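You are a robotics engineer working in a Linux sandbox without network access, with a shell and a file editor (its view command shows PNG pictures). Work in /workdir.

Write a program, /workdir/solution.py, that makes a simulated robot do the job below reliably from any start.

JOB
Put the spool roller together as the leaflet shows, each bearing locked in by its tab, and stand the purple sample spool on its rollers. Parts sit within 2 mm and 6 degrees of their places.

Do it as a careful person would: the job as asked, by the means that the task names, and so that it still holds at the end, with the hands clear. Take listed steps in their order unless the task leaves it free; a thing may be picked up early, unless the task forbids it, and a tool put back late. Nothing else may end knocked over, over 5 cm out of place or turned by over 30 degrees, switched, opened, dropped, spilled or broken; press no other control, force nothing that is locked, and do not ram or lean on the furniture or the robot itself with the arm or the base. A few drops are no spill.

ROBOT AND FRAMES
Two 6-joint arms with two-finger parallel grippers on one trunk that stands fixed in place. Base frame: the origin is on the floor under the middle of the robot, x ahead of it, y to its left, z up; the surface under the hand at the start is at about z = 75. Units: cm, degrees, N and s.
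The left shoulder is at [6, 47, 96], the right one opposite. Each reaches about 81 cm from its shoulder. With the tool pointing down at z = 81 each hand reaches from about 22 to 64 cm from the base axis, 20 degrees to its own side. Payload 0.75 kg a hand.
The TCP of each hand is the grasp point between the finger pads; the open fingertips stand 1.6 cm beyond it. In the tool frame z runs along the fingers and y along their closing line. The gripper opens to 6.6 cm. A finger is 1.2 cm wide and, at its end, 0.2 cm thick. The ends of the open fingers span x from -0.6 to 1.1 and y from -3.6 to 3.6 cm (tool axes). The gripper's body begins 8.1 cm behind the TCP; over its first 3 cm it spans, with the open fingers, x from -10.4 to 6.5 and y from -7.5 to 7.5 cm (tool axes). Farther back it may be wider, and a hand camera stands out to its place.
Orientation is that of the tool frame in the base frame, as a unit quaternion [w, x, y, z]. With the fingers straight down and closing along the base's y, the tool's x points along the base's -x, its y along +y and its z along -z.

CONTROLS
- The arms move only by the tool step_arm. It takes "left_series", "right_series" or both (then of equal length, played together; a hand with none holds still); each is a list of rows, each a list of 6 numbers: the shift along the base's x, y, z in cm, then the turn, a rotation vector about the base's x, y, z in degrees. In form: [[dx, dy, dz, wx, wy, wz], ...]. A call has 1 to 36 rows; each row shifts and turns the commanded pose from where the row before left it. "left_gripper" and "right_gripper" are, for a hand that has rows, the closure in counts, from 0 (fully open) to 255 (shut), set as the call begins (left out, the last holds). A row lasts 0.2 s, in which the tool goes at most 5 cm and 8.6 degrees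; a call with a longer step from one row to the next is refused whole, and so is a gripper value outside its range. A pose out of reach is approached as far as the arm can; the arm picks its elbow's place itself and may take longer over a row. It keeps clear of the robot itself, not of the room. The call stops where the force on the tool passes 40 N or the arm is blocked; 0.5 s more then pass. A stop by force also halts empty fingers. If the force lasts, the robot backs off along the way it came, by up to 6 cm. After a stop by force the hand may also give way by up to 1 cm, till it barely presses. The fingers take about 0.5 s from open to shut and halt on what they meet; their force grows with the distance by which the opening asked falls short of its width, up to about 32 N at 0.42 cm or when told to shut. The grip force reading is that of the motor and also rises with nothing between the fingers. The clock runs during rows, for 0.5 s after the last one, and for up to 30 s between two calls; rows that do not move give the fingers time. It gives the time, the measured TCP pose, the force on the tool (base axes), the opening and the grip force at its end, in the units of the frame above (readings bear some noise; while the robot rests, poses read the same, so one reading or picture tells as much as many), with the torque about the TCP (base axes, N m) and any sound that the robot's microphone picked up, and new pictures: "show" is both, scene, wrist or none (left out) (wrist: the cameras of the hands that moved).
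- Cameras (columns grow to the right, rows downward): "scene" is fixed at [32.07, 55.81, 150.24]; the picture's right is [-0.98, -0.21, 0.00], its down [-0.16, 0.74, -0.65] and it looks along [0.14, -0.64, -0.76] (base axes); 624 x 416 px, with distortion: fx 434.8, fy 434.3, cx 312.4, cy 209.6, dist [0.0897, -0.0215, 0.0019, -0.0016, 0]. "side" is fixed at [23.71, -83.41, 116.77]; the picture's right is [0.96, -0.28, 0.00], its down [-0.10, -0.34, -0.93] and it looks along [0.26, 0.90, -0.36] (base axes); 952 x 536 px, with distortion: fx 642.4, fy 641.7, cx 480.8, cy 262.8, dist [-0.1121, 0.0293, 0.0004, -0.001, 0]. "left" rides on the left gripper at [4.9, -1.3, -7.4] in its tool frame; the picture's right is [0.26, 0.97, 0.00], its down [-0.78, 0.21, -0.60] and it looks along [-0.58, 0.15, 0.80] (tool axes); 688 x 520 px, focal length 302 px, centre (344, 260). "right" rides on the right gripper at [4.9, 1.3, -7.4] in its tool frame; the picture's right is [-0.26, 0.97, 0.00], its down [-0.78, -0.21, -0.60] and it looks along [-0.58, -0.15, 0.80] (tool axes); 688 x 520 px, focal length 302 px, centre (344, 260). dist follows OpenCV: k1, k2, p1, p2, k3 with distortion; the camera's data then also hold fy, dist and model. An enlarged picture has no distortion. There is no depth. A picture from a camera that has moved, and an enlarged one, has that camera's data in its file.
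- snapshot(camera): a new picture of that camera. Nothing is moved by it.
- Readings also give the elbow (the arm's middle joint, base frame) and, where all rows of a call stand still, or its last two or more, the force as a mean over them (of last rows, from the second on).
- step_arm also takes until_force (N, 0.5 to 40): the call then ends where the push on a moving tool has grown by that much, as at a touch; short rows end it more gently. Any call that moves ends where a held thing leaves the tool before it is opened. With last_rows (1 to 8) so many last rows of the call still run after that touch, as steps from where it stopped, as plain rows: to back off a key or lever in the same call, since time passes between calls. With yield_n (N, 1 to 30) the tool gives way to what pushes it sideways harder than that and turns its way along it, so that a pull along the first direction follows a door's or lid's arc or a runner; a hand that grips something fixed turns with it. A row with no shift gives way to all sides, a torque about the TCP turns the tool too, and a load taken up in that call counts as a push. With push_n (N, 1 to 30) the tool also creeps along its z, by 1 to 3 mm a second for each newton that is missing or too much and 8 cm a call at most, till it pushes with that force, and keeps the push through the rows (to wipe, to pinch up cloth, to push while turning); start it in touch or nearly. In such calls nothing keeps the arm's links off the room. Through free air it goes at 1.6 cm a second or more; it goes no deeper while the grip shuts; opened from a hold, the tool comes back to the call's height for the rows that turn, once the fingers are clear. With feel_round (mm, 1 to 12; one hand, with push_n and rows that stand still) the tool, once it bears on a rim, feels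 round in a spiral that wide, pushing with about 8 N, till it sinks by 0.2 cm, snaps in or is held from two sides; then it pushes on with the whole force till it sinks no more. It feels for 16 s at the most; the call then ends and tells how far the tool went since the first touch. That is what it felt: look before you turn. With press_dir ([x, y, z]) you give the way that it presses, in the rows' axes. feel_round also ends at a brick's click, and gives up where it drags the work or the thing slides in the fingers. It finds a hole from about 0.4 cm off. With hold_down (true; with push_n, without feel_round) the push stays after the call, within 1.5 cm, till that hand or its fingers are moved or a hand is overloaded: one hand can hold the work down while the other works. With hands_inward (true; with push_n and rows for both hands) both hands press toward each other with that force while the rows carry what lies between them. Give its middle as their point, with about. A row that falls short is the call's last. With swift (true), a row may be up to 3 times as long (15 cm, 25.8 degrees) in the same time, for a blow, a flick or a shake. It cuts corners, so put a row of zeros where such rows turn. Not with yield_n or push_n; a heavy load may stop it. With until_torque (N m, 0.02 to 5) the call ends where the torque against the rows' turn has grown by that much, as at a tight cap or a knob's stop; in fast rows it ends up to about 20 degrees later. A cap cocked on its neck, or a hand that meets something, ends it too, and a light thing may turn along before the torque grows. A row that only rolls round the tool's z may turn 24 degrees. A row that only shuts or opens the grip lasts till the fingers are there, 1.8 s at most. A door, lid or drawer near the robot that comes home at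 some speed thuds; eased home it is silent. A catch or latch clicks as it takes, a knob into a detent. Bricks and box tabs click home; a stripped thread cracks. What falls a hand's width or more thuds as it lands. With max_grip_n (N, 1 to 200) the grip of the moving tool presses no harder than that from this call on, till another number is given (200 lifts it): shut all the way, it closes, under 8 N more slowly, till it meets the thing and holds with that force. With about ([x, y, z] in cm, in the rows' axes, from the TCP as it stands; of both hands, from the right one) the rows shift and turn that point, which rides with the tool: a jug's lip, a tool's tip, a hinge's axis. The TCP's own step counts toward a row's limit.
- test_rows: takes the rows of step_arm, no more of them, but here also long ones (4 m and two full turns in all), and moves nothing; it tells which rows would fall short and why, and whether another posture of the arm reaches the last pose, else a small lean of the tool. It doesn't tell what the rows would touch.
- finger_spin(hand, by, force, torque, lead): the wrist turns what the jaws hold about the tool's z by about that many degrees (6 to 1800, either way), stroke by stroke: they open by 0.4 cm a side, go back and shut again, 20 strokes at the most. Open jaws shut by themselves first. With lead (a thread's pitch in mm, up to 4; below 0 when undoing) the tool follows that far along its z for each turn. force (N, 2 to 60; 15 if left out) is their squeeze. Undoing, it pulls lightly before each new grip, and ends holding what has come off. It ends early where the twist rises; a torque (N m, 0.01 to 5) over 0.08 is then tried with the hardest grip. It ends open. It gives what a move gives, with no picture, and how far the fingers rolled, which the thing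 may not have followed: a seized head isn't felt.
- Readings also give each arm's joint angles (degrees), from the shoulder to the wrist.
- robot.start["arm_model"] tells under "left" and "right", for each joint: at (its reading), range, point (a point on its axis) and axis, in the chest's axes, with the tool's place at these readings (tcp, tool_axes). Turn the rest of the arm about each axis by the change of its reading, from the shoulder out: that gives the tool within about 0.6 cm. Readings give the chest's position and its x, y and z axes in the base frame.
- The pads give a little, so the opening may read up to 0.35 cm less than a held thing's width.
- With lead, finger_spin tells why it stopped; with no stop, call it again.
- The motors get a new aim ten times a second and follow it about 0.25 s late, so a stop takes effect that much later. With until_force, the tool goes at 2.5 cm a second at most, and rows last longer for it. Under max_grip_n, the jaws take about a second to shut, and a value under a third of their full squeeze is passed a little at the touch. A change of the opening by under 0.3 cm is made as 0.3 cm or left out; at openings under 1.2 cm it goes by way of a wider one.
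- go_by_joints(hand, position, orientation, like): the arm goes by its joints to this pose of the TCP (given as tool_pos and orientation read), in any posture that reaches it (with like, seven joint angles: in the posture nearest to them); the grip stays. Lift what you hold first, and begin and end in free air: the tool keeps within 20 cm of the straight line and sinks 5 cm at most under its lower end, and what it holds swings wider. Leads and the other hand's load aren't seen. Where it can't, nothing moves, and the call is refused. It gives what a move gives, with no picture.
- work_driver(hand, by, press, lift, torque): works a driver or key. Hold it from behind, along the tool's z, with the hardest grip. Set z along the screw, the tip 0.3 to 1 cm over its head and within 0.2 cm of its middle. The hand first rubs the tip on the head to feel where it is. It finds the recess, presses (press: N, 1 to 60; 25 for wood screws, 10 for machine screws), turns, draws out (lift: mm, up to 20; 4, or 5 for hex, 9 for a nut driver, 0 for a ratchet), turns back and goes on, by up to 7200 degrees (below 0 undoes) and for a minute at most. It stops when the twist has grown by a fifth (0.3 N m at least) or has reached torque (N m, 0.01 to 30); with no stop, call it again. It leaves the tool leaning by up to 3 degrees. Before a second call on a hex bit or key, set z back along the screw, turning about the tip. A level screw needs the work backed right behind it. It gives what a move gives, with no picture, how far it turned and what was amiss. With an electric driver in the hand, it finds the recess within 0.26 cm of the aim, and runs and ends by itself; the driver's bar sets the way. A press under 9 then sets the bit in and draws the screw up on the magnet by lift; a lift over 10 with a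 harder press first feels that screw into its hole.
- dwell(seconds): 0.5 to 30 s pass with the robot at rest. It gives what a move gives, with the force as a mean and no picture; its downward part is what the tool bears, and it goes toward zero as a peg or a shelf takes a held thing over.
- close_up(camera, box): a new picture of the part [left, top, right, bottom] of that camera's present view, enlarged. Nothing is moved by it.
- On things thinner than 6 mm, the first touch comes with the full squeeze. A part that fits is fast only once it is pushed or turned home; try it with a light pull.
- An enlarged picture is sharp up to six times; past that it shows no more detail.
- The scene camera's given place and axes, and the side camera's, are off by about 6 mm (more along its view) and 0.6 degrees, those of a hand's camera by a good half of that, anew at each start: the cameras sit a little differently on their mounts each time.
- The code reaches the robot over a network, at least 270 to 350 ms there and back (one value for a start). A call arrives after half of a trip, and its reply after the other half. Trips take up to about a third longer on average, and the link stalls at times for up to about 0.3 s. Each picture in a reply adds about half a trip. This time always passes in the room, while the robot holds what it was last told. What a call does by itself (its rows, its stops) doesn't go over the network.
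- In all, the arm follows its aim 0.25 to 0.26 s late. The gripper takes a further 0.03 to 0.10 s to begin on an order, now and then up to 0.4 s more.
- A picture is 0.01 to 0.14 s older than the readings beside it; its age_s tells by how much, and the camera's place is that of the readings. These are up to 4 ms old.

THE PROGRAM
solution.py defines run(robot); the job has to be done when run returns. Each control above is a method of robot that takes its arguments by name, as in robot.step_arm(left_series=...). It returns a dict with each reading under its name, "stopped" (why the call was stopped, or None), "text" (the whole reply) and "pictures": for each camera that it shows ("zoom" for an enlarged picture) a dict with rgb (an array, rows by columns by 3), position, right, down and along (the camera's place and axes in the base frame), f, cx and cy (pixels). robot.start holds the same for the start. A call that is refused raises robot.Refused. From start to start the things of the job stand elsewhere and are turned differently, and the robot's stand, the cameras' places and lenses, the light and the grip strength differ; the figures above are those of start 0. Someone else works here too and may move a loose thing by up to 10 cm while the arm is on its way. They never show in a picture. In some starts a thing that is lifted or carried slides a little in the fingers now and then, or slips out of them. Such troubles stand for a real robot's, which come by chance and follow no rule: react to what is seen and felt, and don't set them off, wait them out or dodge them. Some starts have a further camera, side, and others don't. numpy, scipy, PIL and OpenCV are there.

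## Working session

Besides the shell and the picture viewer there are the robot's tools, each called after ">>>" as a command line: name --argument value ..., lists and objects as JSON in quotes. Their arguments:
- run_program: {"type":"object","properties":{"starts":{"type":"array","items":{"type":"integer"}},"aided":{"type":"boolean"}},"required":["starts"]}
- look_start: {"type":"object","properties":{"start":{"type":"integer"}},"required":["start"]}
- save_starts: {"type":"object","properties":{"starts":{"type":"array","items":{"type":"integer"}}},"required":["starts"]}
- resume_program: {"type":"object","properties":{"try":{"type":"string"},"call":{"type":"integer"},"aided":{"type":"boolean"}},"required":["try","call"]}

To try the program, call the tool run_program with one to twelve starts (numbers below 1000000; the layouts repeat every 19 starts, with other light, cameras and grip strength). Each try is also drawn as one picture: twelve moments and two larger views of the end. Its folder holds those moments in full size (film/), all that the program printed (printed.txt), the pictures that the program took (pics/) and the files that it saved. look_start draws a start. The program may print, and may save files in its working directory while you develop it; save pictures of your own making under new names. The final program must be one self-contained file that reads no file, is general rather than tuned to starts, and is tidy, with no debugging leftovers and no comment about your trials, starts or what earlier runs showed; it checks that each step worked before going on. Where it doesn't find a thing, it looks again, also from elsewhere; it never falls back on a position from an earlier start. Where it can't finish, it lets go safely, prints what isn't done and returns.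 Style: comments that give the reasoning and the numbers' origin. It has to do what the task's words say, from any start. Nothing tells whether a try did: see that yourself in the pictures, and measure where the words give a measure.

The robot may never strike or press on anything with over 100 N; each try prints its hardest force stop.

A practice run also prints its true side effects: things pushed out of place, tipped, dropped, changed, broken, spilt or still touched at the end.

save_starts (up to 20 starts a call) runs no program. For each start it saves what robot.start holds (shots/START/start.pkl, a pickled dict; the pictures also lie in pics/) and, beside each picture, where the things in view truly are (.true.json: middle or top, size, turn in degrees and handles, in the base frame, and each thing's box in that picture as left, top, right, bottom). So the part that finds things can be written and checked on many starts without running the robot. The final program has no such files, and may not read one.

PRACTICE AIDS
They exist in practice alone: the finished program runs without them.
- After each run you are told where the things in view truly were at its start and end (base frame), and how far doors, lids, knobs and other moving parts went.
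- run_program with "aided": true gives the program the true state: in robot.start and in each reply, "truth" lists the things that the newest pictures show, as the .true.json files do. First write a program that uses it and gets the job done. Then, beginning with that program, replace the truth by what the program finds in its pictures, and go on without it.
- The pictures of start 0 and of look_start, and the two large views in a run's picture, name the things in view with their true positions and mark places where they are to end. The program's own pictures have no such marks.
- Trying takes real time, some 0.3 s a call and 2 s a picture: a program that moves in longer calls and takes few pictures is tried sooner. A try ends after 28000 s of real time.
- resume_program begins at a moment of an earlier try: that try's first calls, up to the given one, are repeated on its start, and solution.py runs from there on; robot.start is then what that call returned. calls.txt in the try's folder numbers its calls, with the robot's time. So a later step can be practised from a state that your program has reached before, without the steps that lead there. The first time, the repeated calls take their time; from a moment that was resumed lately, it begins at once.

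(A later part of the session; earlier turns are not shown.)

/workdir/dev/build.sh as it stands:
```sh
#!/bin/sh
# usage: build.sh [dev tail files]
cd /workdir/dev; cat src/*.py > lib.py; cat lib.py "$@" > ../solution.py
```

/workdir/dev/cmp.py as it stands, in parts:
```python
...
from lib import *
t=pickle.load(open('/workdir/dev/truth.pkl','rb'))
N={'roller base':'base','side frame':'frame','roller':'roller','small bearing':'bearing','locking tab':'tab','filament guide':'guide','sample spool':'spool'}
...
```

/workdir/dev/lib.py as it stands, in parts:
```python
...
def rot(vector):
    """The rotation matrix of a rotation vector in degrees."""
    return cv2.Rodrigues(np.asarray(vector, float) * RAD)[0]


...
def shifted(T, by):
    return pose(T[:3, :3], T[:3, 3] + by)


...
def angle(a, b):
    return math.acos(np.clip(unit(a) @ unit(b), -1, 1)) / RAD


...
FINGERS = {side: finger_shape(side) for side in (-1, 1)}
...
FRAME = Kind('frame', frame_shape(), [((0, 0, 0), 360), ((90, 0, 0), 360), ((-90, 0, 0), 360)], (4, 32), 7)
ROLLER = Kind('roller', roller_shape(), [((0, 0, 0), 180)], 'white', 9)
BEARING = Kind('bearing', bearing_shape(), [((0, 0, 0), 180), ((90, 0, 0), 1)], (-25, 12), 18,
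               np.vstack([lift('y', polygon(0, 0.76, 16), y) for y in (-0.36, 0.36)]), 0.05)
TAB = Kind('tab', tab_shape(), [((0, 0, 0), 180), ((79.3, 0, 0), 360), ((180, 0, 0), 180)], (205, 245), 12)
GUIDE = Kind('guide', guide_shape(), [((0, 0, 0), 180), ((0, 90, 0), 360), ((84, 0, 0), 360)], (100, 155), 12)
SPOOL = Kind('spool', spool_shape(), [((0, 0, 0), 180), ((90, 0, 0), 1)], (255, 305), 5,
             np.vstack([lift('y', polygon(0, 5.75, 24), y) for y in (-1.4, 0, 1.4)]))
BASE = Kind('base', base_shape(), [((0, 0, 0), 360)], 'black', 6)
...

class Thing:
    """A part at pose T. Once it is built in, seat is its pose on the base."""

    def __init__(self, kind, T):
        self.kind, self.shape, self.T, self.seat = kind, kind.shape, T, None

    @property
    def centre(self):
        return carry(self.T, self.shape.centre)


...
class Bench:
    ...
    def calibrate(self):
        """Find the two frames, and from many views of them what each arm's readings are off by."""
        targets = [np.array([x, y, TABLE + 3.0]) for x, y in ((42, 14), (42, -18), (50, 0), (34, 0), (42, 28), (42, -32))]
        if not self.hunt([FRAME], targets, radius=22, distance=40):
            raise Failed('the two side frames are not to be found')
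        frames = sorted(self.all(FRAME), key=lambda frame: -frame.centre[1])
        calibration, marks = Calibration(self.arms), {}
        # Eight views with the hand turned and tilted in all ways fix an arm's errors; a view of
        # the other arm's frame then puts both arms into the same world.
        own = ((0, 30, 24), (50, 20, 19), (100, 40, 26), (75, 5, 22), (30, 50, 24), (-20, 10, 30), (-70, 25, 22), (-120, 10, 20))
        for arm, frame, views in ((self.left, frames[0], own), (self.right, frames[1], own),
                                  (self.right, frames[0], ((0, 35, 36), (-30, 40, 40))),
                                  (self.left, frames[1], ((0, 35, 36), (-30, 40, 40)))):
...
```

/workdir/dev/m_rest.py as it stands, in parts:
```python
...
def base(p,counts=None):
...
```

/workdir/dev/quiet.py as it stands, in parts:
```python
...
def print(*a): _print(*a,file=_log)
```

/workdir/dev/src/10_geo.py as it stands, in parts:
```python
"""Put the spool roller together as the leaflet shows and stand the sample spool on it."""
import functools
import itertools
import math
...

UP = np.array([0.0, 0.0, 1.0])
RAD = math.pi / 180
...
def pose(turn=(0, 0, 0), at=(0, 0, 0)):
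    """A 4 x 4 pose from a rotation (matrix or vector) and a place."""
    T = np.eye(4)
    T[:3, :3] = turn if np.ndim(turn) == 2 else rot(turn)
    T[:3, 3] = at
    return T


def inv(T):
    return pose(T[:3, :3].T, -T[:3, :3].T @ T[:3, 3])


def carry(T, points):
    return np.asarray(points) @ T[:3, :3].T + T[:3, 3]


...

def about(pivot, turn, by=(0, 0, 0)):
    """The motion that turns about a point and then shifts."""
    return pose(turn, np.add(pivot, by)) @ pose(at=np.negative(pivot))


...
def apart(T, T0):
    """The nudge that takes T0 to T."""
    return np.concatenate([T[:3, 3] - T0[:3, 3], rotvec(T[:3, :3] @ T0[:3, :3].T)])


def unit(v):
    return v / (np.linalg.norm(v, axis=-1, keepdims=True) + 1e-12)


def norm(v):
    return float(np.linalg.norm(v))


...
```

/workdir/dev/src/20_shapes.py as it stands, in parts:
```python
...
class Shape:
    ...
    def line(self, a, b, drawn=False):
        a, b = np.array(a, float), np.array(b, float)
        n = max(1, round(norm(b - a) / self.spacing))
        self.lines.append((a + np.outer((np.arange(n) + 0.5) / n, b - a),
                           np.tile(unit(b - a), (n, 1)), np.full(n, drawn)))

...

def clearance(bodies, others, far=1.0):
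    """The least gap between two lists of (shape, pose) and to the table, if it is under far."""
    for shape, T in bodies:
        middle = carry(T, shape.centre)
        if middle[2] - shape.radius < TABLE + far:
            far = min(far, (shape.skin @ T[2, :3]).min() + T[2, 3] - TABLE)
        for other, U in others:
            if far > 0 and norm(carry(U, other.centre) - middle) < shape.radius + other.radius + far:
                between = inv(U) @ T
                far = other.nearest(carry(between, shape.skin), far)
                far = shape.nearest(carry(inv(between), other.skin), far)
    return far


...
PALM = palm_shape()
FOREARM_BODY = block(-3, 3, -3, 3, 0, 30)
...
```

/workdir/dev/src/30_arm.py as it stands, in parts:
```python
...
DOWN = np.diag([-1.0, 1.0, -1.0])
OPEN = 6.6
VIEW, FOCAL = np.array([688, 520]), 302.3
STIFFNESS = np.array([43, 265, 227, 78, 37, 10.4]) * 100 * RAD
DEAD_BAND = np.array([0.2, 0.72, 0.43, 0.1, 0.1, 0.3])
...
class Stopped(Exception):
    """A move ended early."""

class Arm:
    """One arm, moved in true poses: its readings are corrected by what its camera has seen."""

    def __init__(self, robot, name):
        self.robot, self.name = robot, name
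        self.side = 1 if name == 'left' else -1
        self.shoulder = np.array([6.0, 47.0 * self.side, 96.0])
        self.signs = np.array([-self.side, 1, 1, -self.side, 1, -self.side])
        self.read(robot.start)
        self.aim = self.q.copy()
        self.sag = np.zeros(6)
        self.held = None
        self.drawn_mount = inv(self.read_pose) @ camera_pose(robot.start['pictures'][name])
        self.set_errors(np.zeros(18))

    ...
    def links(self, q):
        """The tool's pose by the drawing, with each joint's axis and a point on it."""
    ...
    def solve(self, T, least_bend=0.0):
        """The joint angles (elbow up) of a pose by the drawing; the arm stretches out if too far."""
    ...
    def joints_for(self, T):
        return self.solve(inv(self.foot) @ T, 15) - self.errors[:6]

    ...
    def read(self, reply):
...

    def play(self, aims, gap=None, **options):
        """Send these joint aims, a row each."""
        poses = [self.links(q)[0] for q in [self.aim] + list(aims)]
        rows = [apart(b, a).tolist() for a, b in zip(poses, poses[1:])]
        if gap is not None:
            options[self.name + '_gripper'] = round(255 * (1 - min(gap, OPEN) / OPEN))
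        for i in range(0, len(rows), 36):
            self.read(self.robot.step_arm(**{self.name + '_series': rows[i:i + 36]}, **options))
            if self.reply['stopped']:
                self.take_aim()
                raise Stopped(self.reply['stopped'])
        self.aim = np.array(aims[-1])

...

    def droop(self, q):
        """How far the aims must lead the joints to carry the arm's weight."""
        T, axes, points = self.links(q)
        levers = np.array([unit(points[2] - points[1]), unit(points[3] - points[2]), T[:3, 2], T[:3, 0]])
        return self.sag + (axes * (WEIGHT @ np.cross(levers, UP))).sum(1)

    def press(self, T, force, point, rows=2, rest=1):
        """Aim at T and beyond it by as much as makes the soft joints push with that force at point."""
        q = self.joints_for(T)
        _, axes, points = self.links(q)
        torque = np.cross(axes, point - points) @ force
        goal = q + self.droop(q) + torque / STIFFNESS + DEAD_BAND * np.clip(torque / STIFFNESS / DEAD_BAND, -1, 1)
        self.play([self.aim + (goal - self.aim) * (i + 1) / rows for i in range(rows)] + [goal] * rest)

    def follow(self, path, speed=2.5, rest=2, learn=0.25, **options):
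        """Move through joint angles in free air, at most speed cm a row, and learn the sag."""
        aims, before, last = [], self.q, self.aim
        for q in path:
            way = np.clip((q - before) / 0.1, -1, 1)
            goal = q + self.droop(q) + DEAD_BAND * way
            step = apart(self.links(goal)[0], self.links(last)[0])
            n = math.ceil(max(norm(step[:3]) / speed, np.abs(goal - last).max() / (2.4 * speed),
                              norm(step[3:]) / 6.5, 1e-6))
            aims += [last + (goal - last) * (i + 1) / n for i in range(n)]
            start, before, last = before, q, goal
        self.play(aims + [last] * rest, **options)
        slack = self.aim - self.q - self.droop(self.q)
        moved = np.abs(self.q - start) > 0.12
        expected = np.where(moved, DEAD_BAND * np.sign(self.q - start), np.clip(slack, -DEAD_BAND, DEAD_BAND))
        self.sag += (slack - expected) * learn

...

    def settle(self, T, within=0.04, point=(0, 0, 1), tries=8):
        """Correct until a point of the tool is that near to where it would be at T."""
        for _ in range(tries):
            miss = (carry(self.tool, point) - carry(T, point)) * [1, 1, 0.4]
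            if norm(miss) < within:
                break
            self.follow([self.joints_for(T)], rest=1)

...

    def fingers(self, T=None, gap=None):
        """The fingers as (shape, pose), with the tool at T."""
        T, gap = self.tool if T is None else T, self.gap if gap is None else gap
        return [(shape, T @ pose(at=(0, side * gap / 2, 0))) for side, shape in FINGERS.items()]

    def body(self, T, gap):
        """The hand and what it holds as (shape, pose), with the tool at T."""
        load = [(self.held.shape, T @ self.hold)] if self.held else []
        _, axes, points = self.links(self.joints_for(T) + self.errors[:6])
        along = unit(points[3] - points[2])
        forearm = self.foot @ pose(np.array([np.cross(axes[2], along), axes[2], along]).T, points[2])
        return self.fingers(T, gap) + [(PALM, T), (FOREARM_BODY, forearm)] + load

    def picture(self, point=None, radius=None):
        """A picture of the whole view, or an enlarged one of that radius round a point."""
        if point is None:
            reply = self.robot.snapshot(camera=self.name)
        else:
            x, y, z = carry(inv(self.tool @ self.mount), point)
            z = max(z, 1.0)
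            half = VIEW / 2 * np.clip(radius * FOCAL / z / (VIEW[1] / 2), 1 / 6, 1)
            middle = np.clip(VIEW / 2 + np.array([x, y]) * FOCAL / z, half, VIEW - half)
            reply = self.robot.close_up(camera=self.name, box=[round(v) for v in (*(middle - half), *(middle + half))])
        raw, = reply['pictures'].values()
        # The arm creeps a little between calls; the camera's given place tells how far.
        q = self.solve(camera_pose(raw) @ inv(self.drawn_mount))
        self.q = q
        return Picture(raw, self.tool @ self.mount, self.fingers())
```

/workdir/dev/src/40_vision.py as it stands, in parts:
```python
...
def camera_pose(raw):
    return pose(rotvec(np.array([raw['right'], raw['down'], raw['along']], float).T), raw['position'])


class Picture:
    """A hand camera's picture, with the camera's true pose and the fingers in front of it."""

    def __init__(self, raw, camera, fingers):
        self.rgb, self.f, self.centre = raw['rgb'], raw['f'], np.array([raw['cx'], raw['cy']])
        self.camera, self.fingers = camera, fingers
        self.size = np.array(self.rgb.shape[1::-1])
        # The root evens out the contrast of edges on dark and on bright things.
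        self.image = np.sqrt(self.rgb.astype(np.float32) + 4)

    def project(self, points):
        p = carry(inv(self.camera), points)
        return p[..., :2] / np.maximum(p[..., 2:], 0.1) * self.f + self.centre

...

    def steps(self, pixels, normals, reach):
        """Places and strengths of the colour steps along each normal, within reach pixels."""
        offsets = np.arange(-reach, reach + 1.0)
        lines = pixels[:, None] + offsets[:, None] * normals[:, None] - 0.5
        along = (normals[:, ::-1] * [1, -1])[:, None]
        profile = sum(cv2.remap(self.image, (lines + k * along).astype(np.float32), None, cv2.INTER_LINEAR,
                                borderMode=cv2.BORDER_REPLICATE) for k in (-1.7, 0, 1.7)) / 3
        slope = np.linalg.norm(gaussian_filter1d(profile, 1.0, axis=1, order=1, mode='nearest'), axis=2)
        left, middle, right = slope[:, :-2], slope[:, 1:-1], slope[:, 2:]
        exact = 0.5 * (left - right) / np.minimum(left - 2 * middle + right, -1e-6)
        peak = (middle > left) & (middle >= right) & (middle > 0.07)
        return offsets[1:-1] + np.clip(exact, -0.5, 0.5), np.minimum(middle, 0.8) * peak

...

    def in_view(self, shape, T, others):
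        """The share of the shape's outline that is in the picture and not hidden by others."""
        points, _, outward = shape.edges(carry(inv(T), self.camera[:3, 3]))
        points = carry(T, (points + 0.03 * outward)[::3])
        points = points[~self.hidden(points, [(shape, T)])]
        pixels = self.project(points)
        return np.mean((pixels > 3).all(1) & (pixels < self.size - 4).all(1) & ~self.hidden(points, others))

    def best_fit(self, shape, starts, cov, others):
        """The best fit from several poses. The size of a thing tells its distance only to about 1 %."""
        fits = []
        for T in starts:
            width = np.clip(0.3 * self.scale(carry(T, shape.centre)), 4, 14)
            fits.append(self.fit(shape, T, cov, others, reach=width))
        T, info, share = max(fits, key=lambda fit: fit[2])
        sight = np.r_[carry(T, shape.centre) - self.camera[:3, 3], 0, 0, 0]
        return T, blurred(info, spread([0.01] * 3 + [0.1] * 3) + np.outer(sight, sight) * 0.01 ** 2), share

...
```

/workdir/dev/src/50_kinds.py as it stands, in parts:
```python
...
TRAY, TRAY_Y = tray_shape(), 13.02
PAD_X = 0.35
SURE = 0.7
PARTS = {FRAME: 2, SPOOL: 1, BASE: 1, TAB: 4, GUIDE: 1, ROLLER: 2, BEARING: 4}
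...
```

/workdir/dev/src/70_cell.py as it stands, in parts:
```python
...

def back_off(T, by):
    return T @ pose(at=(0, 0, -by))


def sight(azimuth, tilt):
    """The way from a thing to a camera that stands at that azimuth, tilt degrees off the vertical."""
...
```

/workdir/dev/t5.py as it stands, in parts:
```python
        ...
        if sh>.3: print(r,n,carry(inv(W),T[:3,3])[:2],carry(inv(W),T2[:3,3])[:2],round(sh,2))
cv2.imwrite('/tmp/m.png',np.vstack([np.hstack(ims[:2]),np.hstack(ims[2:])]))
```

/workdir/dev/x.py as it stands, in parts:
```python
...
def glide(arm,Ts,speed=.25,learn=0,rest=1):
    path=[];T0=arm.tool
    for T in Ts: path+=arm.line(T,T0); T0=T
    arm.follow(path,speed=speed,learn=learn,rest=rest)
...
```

```bash
cd /workdir/dev; cp -r src src_bak1; python3 - <<'E'
import re
def sub(p,a,b,n=1):
    s=open(p).read(); assert s.count(a)>=1,(p,a); open(p,'w').write(s.replace(a,b) if n==0 else s.replace(a,b,n))
sub('src/10_geo.py','import functools\n','import collections\nimport copy\nimport functools\n')
sub('src/10_geo.py','UP = np.array([0.0, 0.0, 1.0])','X, Y, UP = np.eye(3)')
sub('src/10_geo.py','def about(','''def back_off(T, by):
    return T @ pose(at=(0, 0, -by))


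def about(''')
sub('src/70_cell.py','''def back_off(T, by):
    return T @ pose(at=(0, 0, -by))


''','')
sub('src/20_shapes.py','def clearance(','''class Group:
    """Several (shape, pose) as one rigid shape, to be fitted to a picture together."""

    def __init__(self, members):
        self.members = members
        skin = np.vstack([carry(T, shape.skin) for shape, T in members])
        self.centre = (skin.min(0) + skin.max(0)) / 2
        self.radius = np.linalg.norm(skin - self.centre, axis=1).max()

    def edges(self, eye):
        found = []
        for shape, T in self.members:
            points, tangents, outward = shape.edges(carry(inv(T), eye))
            found.append((carry(T, points), tangents @ T[:3, :3].T, outward @ T[:3, :3].T))
        return map(np.concatenate, zip(*found))

    def hides(self, eye, points):
        return np.any([shape.hides(carry(inv(T), eye), carry(inv(T), points)) for shape, T in self.members], axis=0)


def clearance(''')
# arm
s=open('src/30_arm.py').read()
a=s.index('    def play(self'); b=s.index('    def droop(')
s=s[:a]+'''    def rows(self, aims):
        poses = [self.links(q)[0] for q in [self.aim, *aims]]
        return [apart(b, a).tolist() for a, b in zip(poses, poses[1:])]

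    def take_aim(self):
        """Give the arm its own pose as its aim, so that the aim is known again."""
        self.aim = self.q.copy()
        self.read(self.robot.go_by_joints(hand=self.name, position=list(self.reply[self.name + '_tool_pos']),
                                          orientation=list(self.reply[self.name + '_orientation'])))

'''+s[b:]
a=s.index('    def press(self'); b=s.index('    def follow(')
s=s[:a]+'''    def pressing(self, T, force, rows=3):
        """Aims that lead to T and beyond it by as much as makes the soft joints push with that force."""
        q = self.joints_for(T)
        _, axes, points = self.links(q)
        bend = np.cross(axes, T[:3, 3] - points) @ force / STIFFNESS
        goal = q + self.droop(q) + bend + np.clip(bend, -DEAD_BAND, DEAD_BAND)
        return [self.aim + (goal - self.aim) * (i + 1) / rows for i in range(rows)] + [goal]

    def press(self, force):
        play({self: self.pressing(self.tool, force)})

'''+s[b:]
s=s.replace("def follow(self, path, speed=2.5, rest=2, learn=0.25, **options):","def follow(self, path, speed=2.5, rest=2, learn=0.25, gap=None):")
s=s.replace("self.play(aims + [last] * rest, **options)","play({self: aims + [last] * rest}, gap)")
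a=s.index('    def settle(self'); b=s.index('    def fingers(')
s=s[:a]+'''    def glide(self, *poses, speed=0.25):
        """Move slowly through these poses, on a way where the tool may touch something."""
        path = [q for a, b in zip((self.tool, *poses), poses) for q in self.line(b, a)]
        self.follow(path, speed, rest=1, learn=0)

    def settle(self, T, point=(PAD_X, 0, 1)):
        """Correct until a point of the tool is where it would be at T; the joints scatter by 1 mm."""
        for _ in range(3):
            if norm((carry(self.tool, point) - carry(T, point)) * [1, 1, 0.6]) < 0.1:
                break
            self.follow([self.joints_for(T)], rest=1)

    def grip(self, gap):
        play({self: [self.aim] * 4}, gap)

'''+s[b:]
a=s.index('    def body(self'); b=s.index('    def picture(')
s=s[:a]+'''    def bulk(self, T):
        """The gripper's body and the forearm as (shape, pose), with the tool at T."""
        _, axes, points = self.links(self.joints_for(T) + self.errors[:6])
        along = unit(points[3] - points[2])
        forearm = self.foot @ pose(np.array([np.cross(axes[2], along), axes[2], along]).T, points[2])
        return [(PALM, T), (FOREARM_BODY, forearm)]

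    def load(self, T):
        return [(self.held.shape, T @ self.hold)] if self.held else []

    def body(self, T, gap):
        return self.fingers(T, gap) + self.bulk(T) + self.load(T)

'''+s[b:]
s=s.replace('''        q = self.solve(camera_pose(raw) @ inv(self.drawn_mount))
        self.q = q
''','''        self.q = self.solve(camera_pose(raw) @ inv(self.drawn_mount))
''')
s=s.replace("        self.held = None\n","        self.held, self.hold, self.grasp = None, None, None\n")
s=s.replace("OPEN = 6.6\n","OPEN, PAD_X = 6.6, 0.35\n")
s=s.replace('''class Arm:''','''def play(orders, gap=None):
    """Send joint aims, a row each, to one arm or to both: orders is {arm: aims}."""
    rows = {arm: arm.rows(aims) for arm, aims in orders.items()}
    grips = {} if gap is None else {arm.name + '_gripper': round(255 * (1 - min(gap, OPEN) / OPEN)) for arm in orders}
    first = next(iter(orders))
    for i in range(0, len(rows[first]), 36):
        reply = first.robot.step_arm(**{arm.name + '_series': rows[arm][i:i + 36] for arm in orders}, **grips)
        for arm, aims in orders.items():
            arm.read(reply)
            arm.aim = aims[:i + 36][-1]
        if reply['stopped']:
            for arm in orders:
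                arm.take_aim()
            raise Stopped(reply['stopped'])


class Arm:''')
open('src/30_arm.py','w').write(s)
# vision: geometry apart from the picture
s=open('src/40_vision.py').read()
a=s.index('class Picture:'); b=s.index('    def project(')
s=s[:a]+'''class View:
    """What a hand camera sees from a pose; f and centre are those of the picture, in pixels."""

    def __init__(self, camera, f=FOCAL, centre=VIEW / 2):
        self.camera, self.f, self.centre = camera, f, centre

'''+s[b:]
a=s.index('    def in_view('); b=s.index('    def best_fit(')
iv=s[a:b]; s=s[:a]+s[b:]
s=s.replace('    def steps(self',iv+'''
class Picture(View):
    """A hand camera's picture, with the camera's true pose and the fingers in front of it."""

    def __init__(self, raw, camera, fingers):
        super().__init__(camera, raw['f'], np.array([raw['cx'], raw['cy']]))
        self.rgb, self.fingers = raw['rgb'], fingers
        # The root evens out the contrast of edges on dark and on bright things.
        self.image = np.sqrt(self.rgb.astype(np.float32) + 4)

    def steps(self''')
s=s.replace('self.size','VIEW')
open('src/40_vision.py','w').write(s)
sub('src/50_kinds.py','PAD_X = 0.35\n','')
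E
grep -n "close_up" -A3 src/30_arm.py | head; python3 - <<'E'
import pickle,glob
from PIL import Image
print({Image.open(f).size for f in glob.glob('/workdir/runs/017_start38/pics/*.png')})
E
ls /workdir/shots | tr '\n' ' '; ls /workdir/shots/0/pics
```

```text
200:            reply = self.robot.close_up(camera=self.name, box=[round(v) for v in (*(middle - half), *(middle + half))])
201-        raw, = reply['pictures'].values()
202-        # The arm creeps a little between calls; the camera's given place tells how far.
203-        self.q = self.solve(camera_pose(raw) @ inv(self.drawn_mount))
{(624, 416), (688, 520), (952, 536)}
0 1 10 11 12 13 14 15 16 17 18 2 3 4 5 6 7 8 9 000_left.json
000_left.png
000_left.true.json
000_right.json
000_right.png
000_right.true.json
000_scene.json
000_scene.png
000_scene.true.json
000_side.json
000_side.png
000_side.true.json
```

```bash
cd /workdir/dev; cat > /tmp/ortho.py <<'E'
import json,cv2,numpy as np,pickle
t=pickle.load(open('/workdir/dev/truth.pkl','rb'))
ims=[]
for l in range(19):
    j=json.load(open(f'/workdir/shots/{l}/pics/000_scene.json')); im=cv2.imread(f'/workdir/shots/{l}/pics/000_scene.png')
    fr=[x['centre'] for x in t[l] if x['name']=='side frame']; cx=min(f[0] for f in fr); cy=(fr[0][1]+fr[1][1])/2
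    s=5.5; u,v=np.meshgrid(np.arange(270),np.arange(250))
    P=np.stack([cx+28-v/s,cy+24.5-u/s,np.full(u.shape,75.)],-1)
    R=np.array([j['right'],j['down'],j['along']]); p=(P-j['position'])@R.T
    f=j.get('f',j.get('fx')); K=np.array([[f,0,j['cx']],[0,j.get('fy',f),j['cy']],[0,0,1]])
    px=cv2.projectPoints(p.reshape(-1,3),np.zeros(3),np.zeros(3),K,np.array(j.get('dist',[0]*5),float))[0].reshape(250,270,2).astype(np.float32)
    o=cv2.remap(im,px,None,cv2.INTER_LINEAR)
    cv2.rectangle(o,(int((24.5-6.5)*s),int((28+3.4-6.6)*s)),(int((24.5+6.5)*s),int((28+3.4+6.6)*s)),(0,255,0),1)
    cv2.putText(o,str(l),(3,15),0,.6,(0,255,255),2); ims.append(o)
ims.append(ims[0]*0)
cv2.imwrite('/tmp/m.png',np.vstack([np.hstack(ims[i:i+5]) for i in range(0,20,5)]))
E
python3 /tmp/ortho.py
```

```text
(no output)
```

View /tmp/m.png

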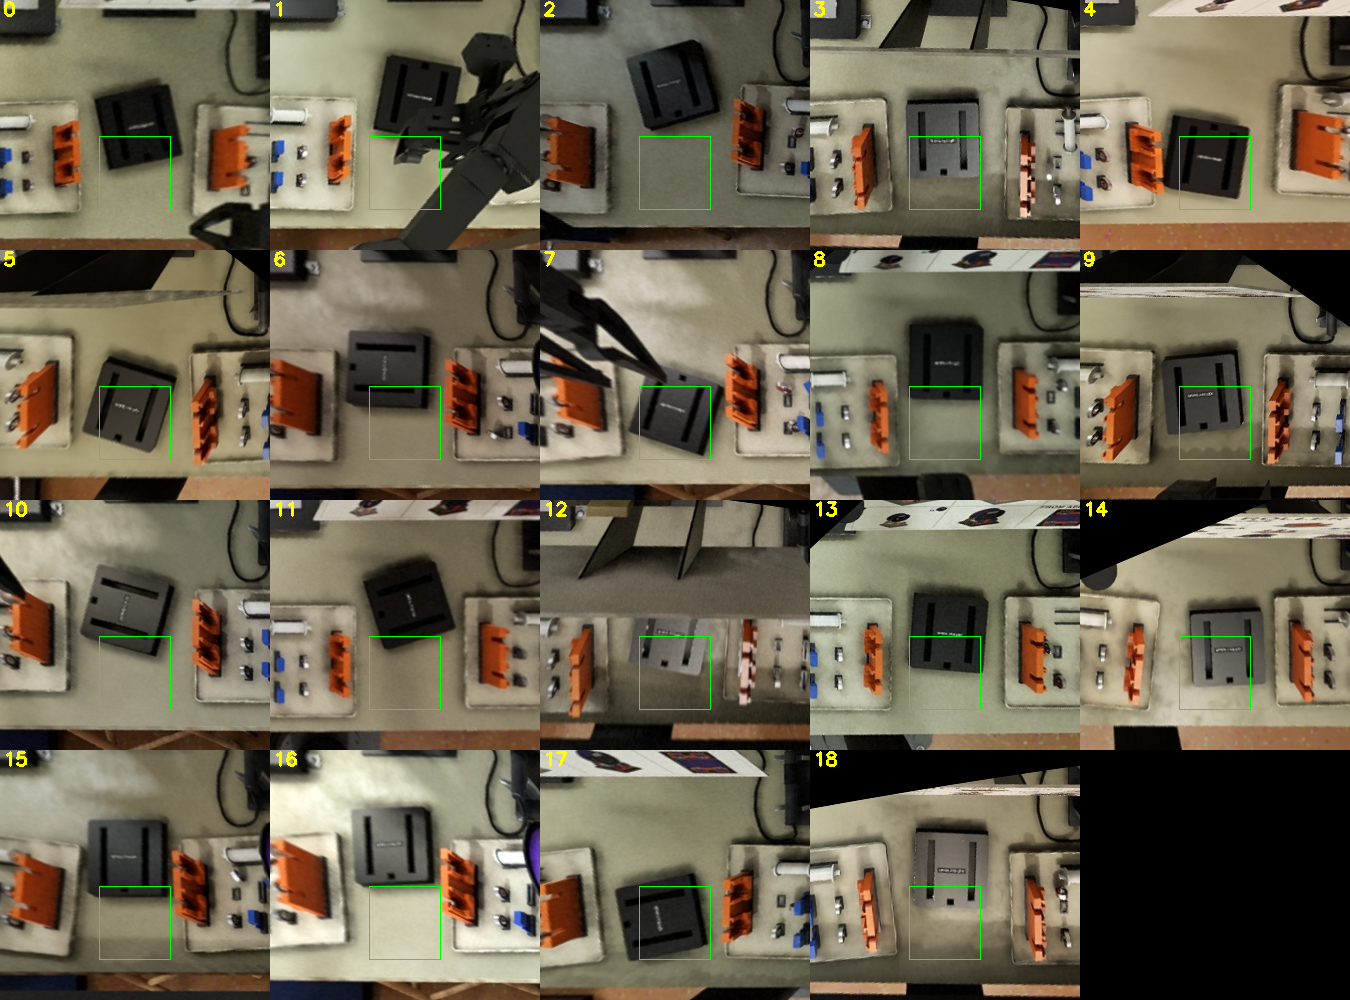

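```bash
cd /workdir/dev; python3 - <<'E'
s=open('src/50_kinds.py').read()
s=s.replace('''class Thing:
    """A part at pose T. Once it is built in, seat is its pose on the base."""
''','''def grasp_pose(point, closing, ahead, depth):
    """The tool's pose with the middle of its pads on point and its tips depth beyond that."""
    R = np.array([np.cross(closing, ahead), closing, ahead]).T
    return pose(R, point - R @ (PAD_X, 0, 1.6 - depth))


Grasp = collections.namedtuple('Grasp', 'pose width cost')


def fan(point, closing, width, depth, leans, cost=0.0):
    """Grasps on one pair of faces that lean about the closing line, the camera on either side."""
    return [Grasp(grasp_pose(np.array(point), m * closing, rot(closing * lean) @ -UP, depth), width, cost)
            for lean in leans for m in (1, -1)]


GRASPS = {
    BASE: fan((0, 0, 1.0), Y, 6.06, 0.35, (0, -15, 15)) + fan((0, 0, 1.15), Y, 6.06, 0.3, (-30, 30, -42, 42)),
    FRAME: fan((0, 0, 4.4), Y, 1.13, 0.55, (0,)) + fan((0, 0, 4.75), Y, 1.13, 0.45, (-12, 12), 0.3)
    + [g for x in (-1.45, 1.45) for g in fan((x, 0.31, 4.5), Y, 1.76, 0.6, (-35, -20, 20, 35), 1.5)]
    + [g for x in (-4.3, 4.3) for g in fan((x, 0, 4.7), X, 1.78, 0.35, (-45, 45), 6)],
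    ROLLER: fan((0, 0, 0), X, 1.8, 0.45, (0, 12, 24, 36)),
    BEARING: fan((0, 0.4, 0), X, 2.2, 0.35, (-25, -17, -33)) + fan((0, 0.35, 0), X, 2.2, 0.3, (-45, -55), 1),
    TAB: fan((0, 0, 3.0), X, 2.2, 0.4, (0, 15, 30)) + fan((0, 0, 3.0), X, 2.2, 0.25, (40, 50, 60, 75, 90, 105, 120))
    + fan((0, 0, 3.0), Y, 1.2, 0.4, (0, 15, 30), 0.3),
    GUIDE: fan((0, 0, 3.75), X, 1.0, 0.6, (0, 15, 30, 45)) + fan((0, 0, 3.6), Y, 2.0, 0.35, (0, 15, 30, 45), 1),
    SPOOL: fan((0, 0, 5.4), Y, 5.0, 0.9, (0, 15, 30, 42)),
}
FLIPS = [np.eye(4), pose((0, 0, 180))]
SPINS = [pose((0, spin, 0)) @ flip for spin in range(-180, 180, 12) for flip in FLIPS]
TURNS = {BASE: FLIPS[:1], FRAME: FLIPS[:1], ROLLER: SPINS, BEARING: SPINS, TAB: FLIPS, GUIDE: FLIPS, SPOOL: FLIPS}


class Thing:
    """A part at pose T. Once it is built in, seat is its pose on the base."""
''')
open('src/50_kinds.py','w').write(s)
E
cat > src/80_plan.py <<'E'
Plan = collections.namedtuple('Plan', 'cost arm thing grasp')
SLACK, HOVER = 0.9, 7.0


def strain(arm, T):
    """How awkward a tool pose is: by its lean, the camera's slant and the room that the joints have left."""
    lean = angle(T[:3, 2], -UP)
    room = min(arm.room(T), arm.room(shifted(T, 4 * UP))) if lean < 62 else -1
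    if room < 0:
        return math.inf
    slant = angle(T[:3, :3] @ ((PAD_X, 0, 2) - arm.mount[:3, 3]), -UP)
    return (lean / 30) ** 2 + max(0, slant - 50) / 15 + 0.3 * max(0, 10 - room)


def crowding(arm, T, width, others):
    """How near the hand comes to other things at T, and on its way back from there."""
    cost = 0.0
    for bodies, least, wanted in ((arm.fingers(T, min(OPEN, width + SLACK)), 0.04, 0.4), (arm.bulk(T), 0.3, 1.3),
                                  (arm.fingers(back_off(T, HOVER), OPEN) + arm.bulk(back_off(T, HOVER)), 0.3, 1.0)):
        gap = clearance(bodies, others, wanted)
        if gap < least:
            return math.inf
        cost += 3 * ((wanted - gap) / (wanted - least)) ** 2
    return cost


def stances(arm, poses, kind, grasp):
    """(strain, pose, turn) for all the ways in which the arm can have this grasp on a part at these poses."""
    found = [(strain(arm, T @ turn @ grasp), i, turn) for i, T in enumerate(poses) for turn in TURNS[kind]]
    return sorted((f for f in found if f[0] < math.inf), key=lambda f: f[0])


def best_stance(arm, found, poses, grasp, others, limit=math.inf):
    """The cheapest of the stances found, as (cost, pose's index, turn); others has the obstacles for each pose."""
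    best = (limit, None, None)
    for cost, i, turn in found:
        if cost >= best[0]:
            break
        cost += crowding(arm, poses[i] @ turn @ grasp.pose, grasp.width, others[i])
        if cost < best[0]:
            best = (cost, i, turn)
    return best
E
cat > /tmp/own.py <<'E'
import sys; sys.path.insert(0,'/workdir/dev')
from lib import *
np.set_printoptions(precision=2,suppress=True)
for k,gs in GRASPS.items():
    out=[]
    for g in gs:
        r=[]
        for extra in (0.1,0.5,SLACK):
            gap=min(OPEN,g.width+extra)
            W=pose(at=(0,0,100))
            r.append(round(float(clearance([(s,W@g.pose@pose(at=(0,side*gap/2,0))) for side,s in FINGERS.items()],[(k.shape,W)],.6)),2))
        out.append((round(angle(g.pose[:3,2],-UP)),r))
    print(k.name,out)
E
./build.sh; python3 /tmp/own.py
```

```text
base [(0, [0.05, 0.25, 0.25]), (0, [0.05, 0.25, 0.25]), (15, [0.05, 0.13, 0.13]), (15, [0.05, 0.13, 0.13]), (15, [0.05, 0.13, 0.13]), (15, [0.05, 0.13, 0.13]), (30, [0.05, 0.24, 0.24]), (30, [0.05, 0.24, 0.24]), (30, [0.05, 0.24, 0.24]), (30, [0.05, 0.24, 0.24]), (42, [0.05, 0.19, 0.19]), (42, [0.05, 0.1, 0.1]), (42, [0.05, 0.1, 0.1]), (42, [0.05, 0.19, 0.19])]
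frame [(0, [0.05, 0.16, 0.16]), (0, [0.05, 0.16, 0.16]), (12, [0.05, 0.25, 0.28]), (12, [0.05, 0.15, 0.15]), (12, [0.05, 0.15, 0.15]), (12, [0.05, 0.25, 0.28]), (35, [0.05, 0.25, 0.45]), (35, [0.05, 0.25, 0.45]), (20, [0.05, 0.25, 0.45]), (20, [0.05, 0.25, 0.45]), (20, [0.05, 0.25, 0.45]), (20, [0.05, 0.25, 0.45]), (35, [0.05, 0.25, 0.45]), (35, [0.05, 0.25, 0.45]), (35, [0.05, 0.25, 0.45]), (35, [0.05, 0.25, 0.45]), (20, [0.05, 0.25, 0.45]), (20, [0.05, 0.25, 0.45]), (20, [0.05, 0.25, 0.45]), (20, [0.05, 0.25, 0.45]), (35, [0.05, 0.25, 0.45]), (35, [0.05, 0.25, 0.45]), (45, [0.04, 0.08, -0.1]), (45, [0.04, 0.08, -0.1]), (45, [0.04, 0.08, -0.1]), (45, [0.04, 0.08, -0.1]), (45, [0.04, 0.08, -0.1]), (45, [0.04, 0.08, -0.1]), (45, [0.04, 0.08, -0.1]), (45, [0.04, 0.08, -0.1])]
roller [(0, [0.09, 0.29, 0.48]), (0, [0.09, 0.29, 0.48]), (12, [0.09, 0.29, 0.48]), (12, [0.08, 0.28, 0.48]), (24, [0.07, 0.27, 0.47]), (24, [0.07, 0.27, 0.47]), (36, [0.06, 0.26, 0.44]), (36, [0.06, 0.26, 0.46])]
bearing [(25, [0.06, 0.25, 0.45]), (25, [0.06, 0.25, 0.45]), (17, [0.07, 0.26, 0.46]), (17, [0.07, 0.26, 0.46]), (33, [0.06, 0.24, 0.44]), (33, [0.06, 0.24, 0.44]), (45, [0.06, 0.23, 0.43]), (45, [0.06, 0.23, 0.43]), (55, [0.06, 0.26, 0.42]), (55, [0.06, 0.26, 0.42])]
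tab [(0, [0.05, 0.2, 0.2]), (0, [0.05, 0.2, 0.2]), (15, [0.05, 0.13, 0.13]), (15, [0.05, 0.13, 0.13]), (30, [0.04, 0.04, 0.06]), (30, [0.04, 0.04, 0.05]), (40, [0.05, 0.09, 0.11]), (40, [0.05, 0.09, 0.11]), (50, [0.05, 0.06, 0.08]), (50, [0.05, 0.06, 0.08]), (60, [0.05, 0.05, 0.05]), (60, [0.04, 0.04, 0.05]), (75, [0.03, 0.03, 0.05]), (75, [0.05, 0.05, 0.05]), (90, [-0.04, -0.04, 0.07]), (90, [0.02, 0.02, 0.07]), (105, [-0.12, -0.1, 0.08]), (105, [-0.06, -0.04, 0.08]), (120, [-0.17, -0.1, 0.09]), (120, [-0.17, -0.09, 0.09]), (0, [0.05, 0.25, 0.45]), (0, [0.05, 0.25, 0.45]), (15, [0.05, 0.25, 0.45]), (15, [0.05, 0.25, 0.45]), (30, [0.05, 0.25, 0.45]), (30, [0.05, 0.25, 0.45])]
guide [(0, [0.05, 0.25, 0.45]), (0, [0.05, 0.25, 0.45]), (15, [0.05, 0.25, 0.45]), (15, [0.05, 0.25, 0.45]), (30, [0.05, 0.25, 0.45]), (30, [0.05, 0.25, 0.45]), (45, [0.05, 0.25, 0.45]), (45, [0.05, 0.25, 0.45]), (0, [0.08, 0.28, 0.48]), (0, [0.08, 0.28, 0.48]), (15, [0.07, 0.27, 0.47]), (15, [0.07, 0.27, 0.47]), (30, [0.06, 0.26, 0.45]), (30, [0.06, 0.26, 0.45]), (45, [0.06, 0.25, 0.45]), (45, [0.06, 0.25, 0.45])]
spool [(0, [0.05, 0.25, 0.45]), (0, [0.05, 0.25, 0.45]), (15, [0.05, 0.25, 0.45]), (15, [0.05, 0.25, 0.45]), (30, [0.05, 0.25, 0.45]), (30, [0.05, 0.25, 0.45]), (42, [0.05, 0.25, 0.45]), (42, [0.05, 0.25, 0.45])]
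```

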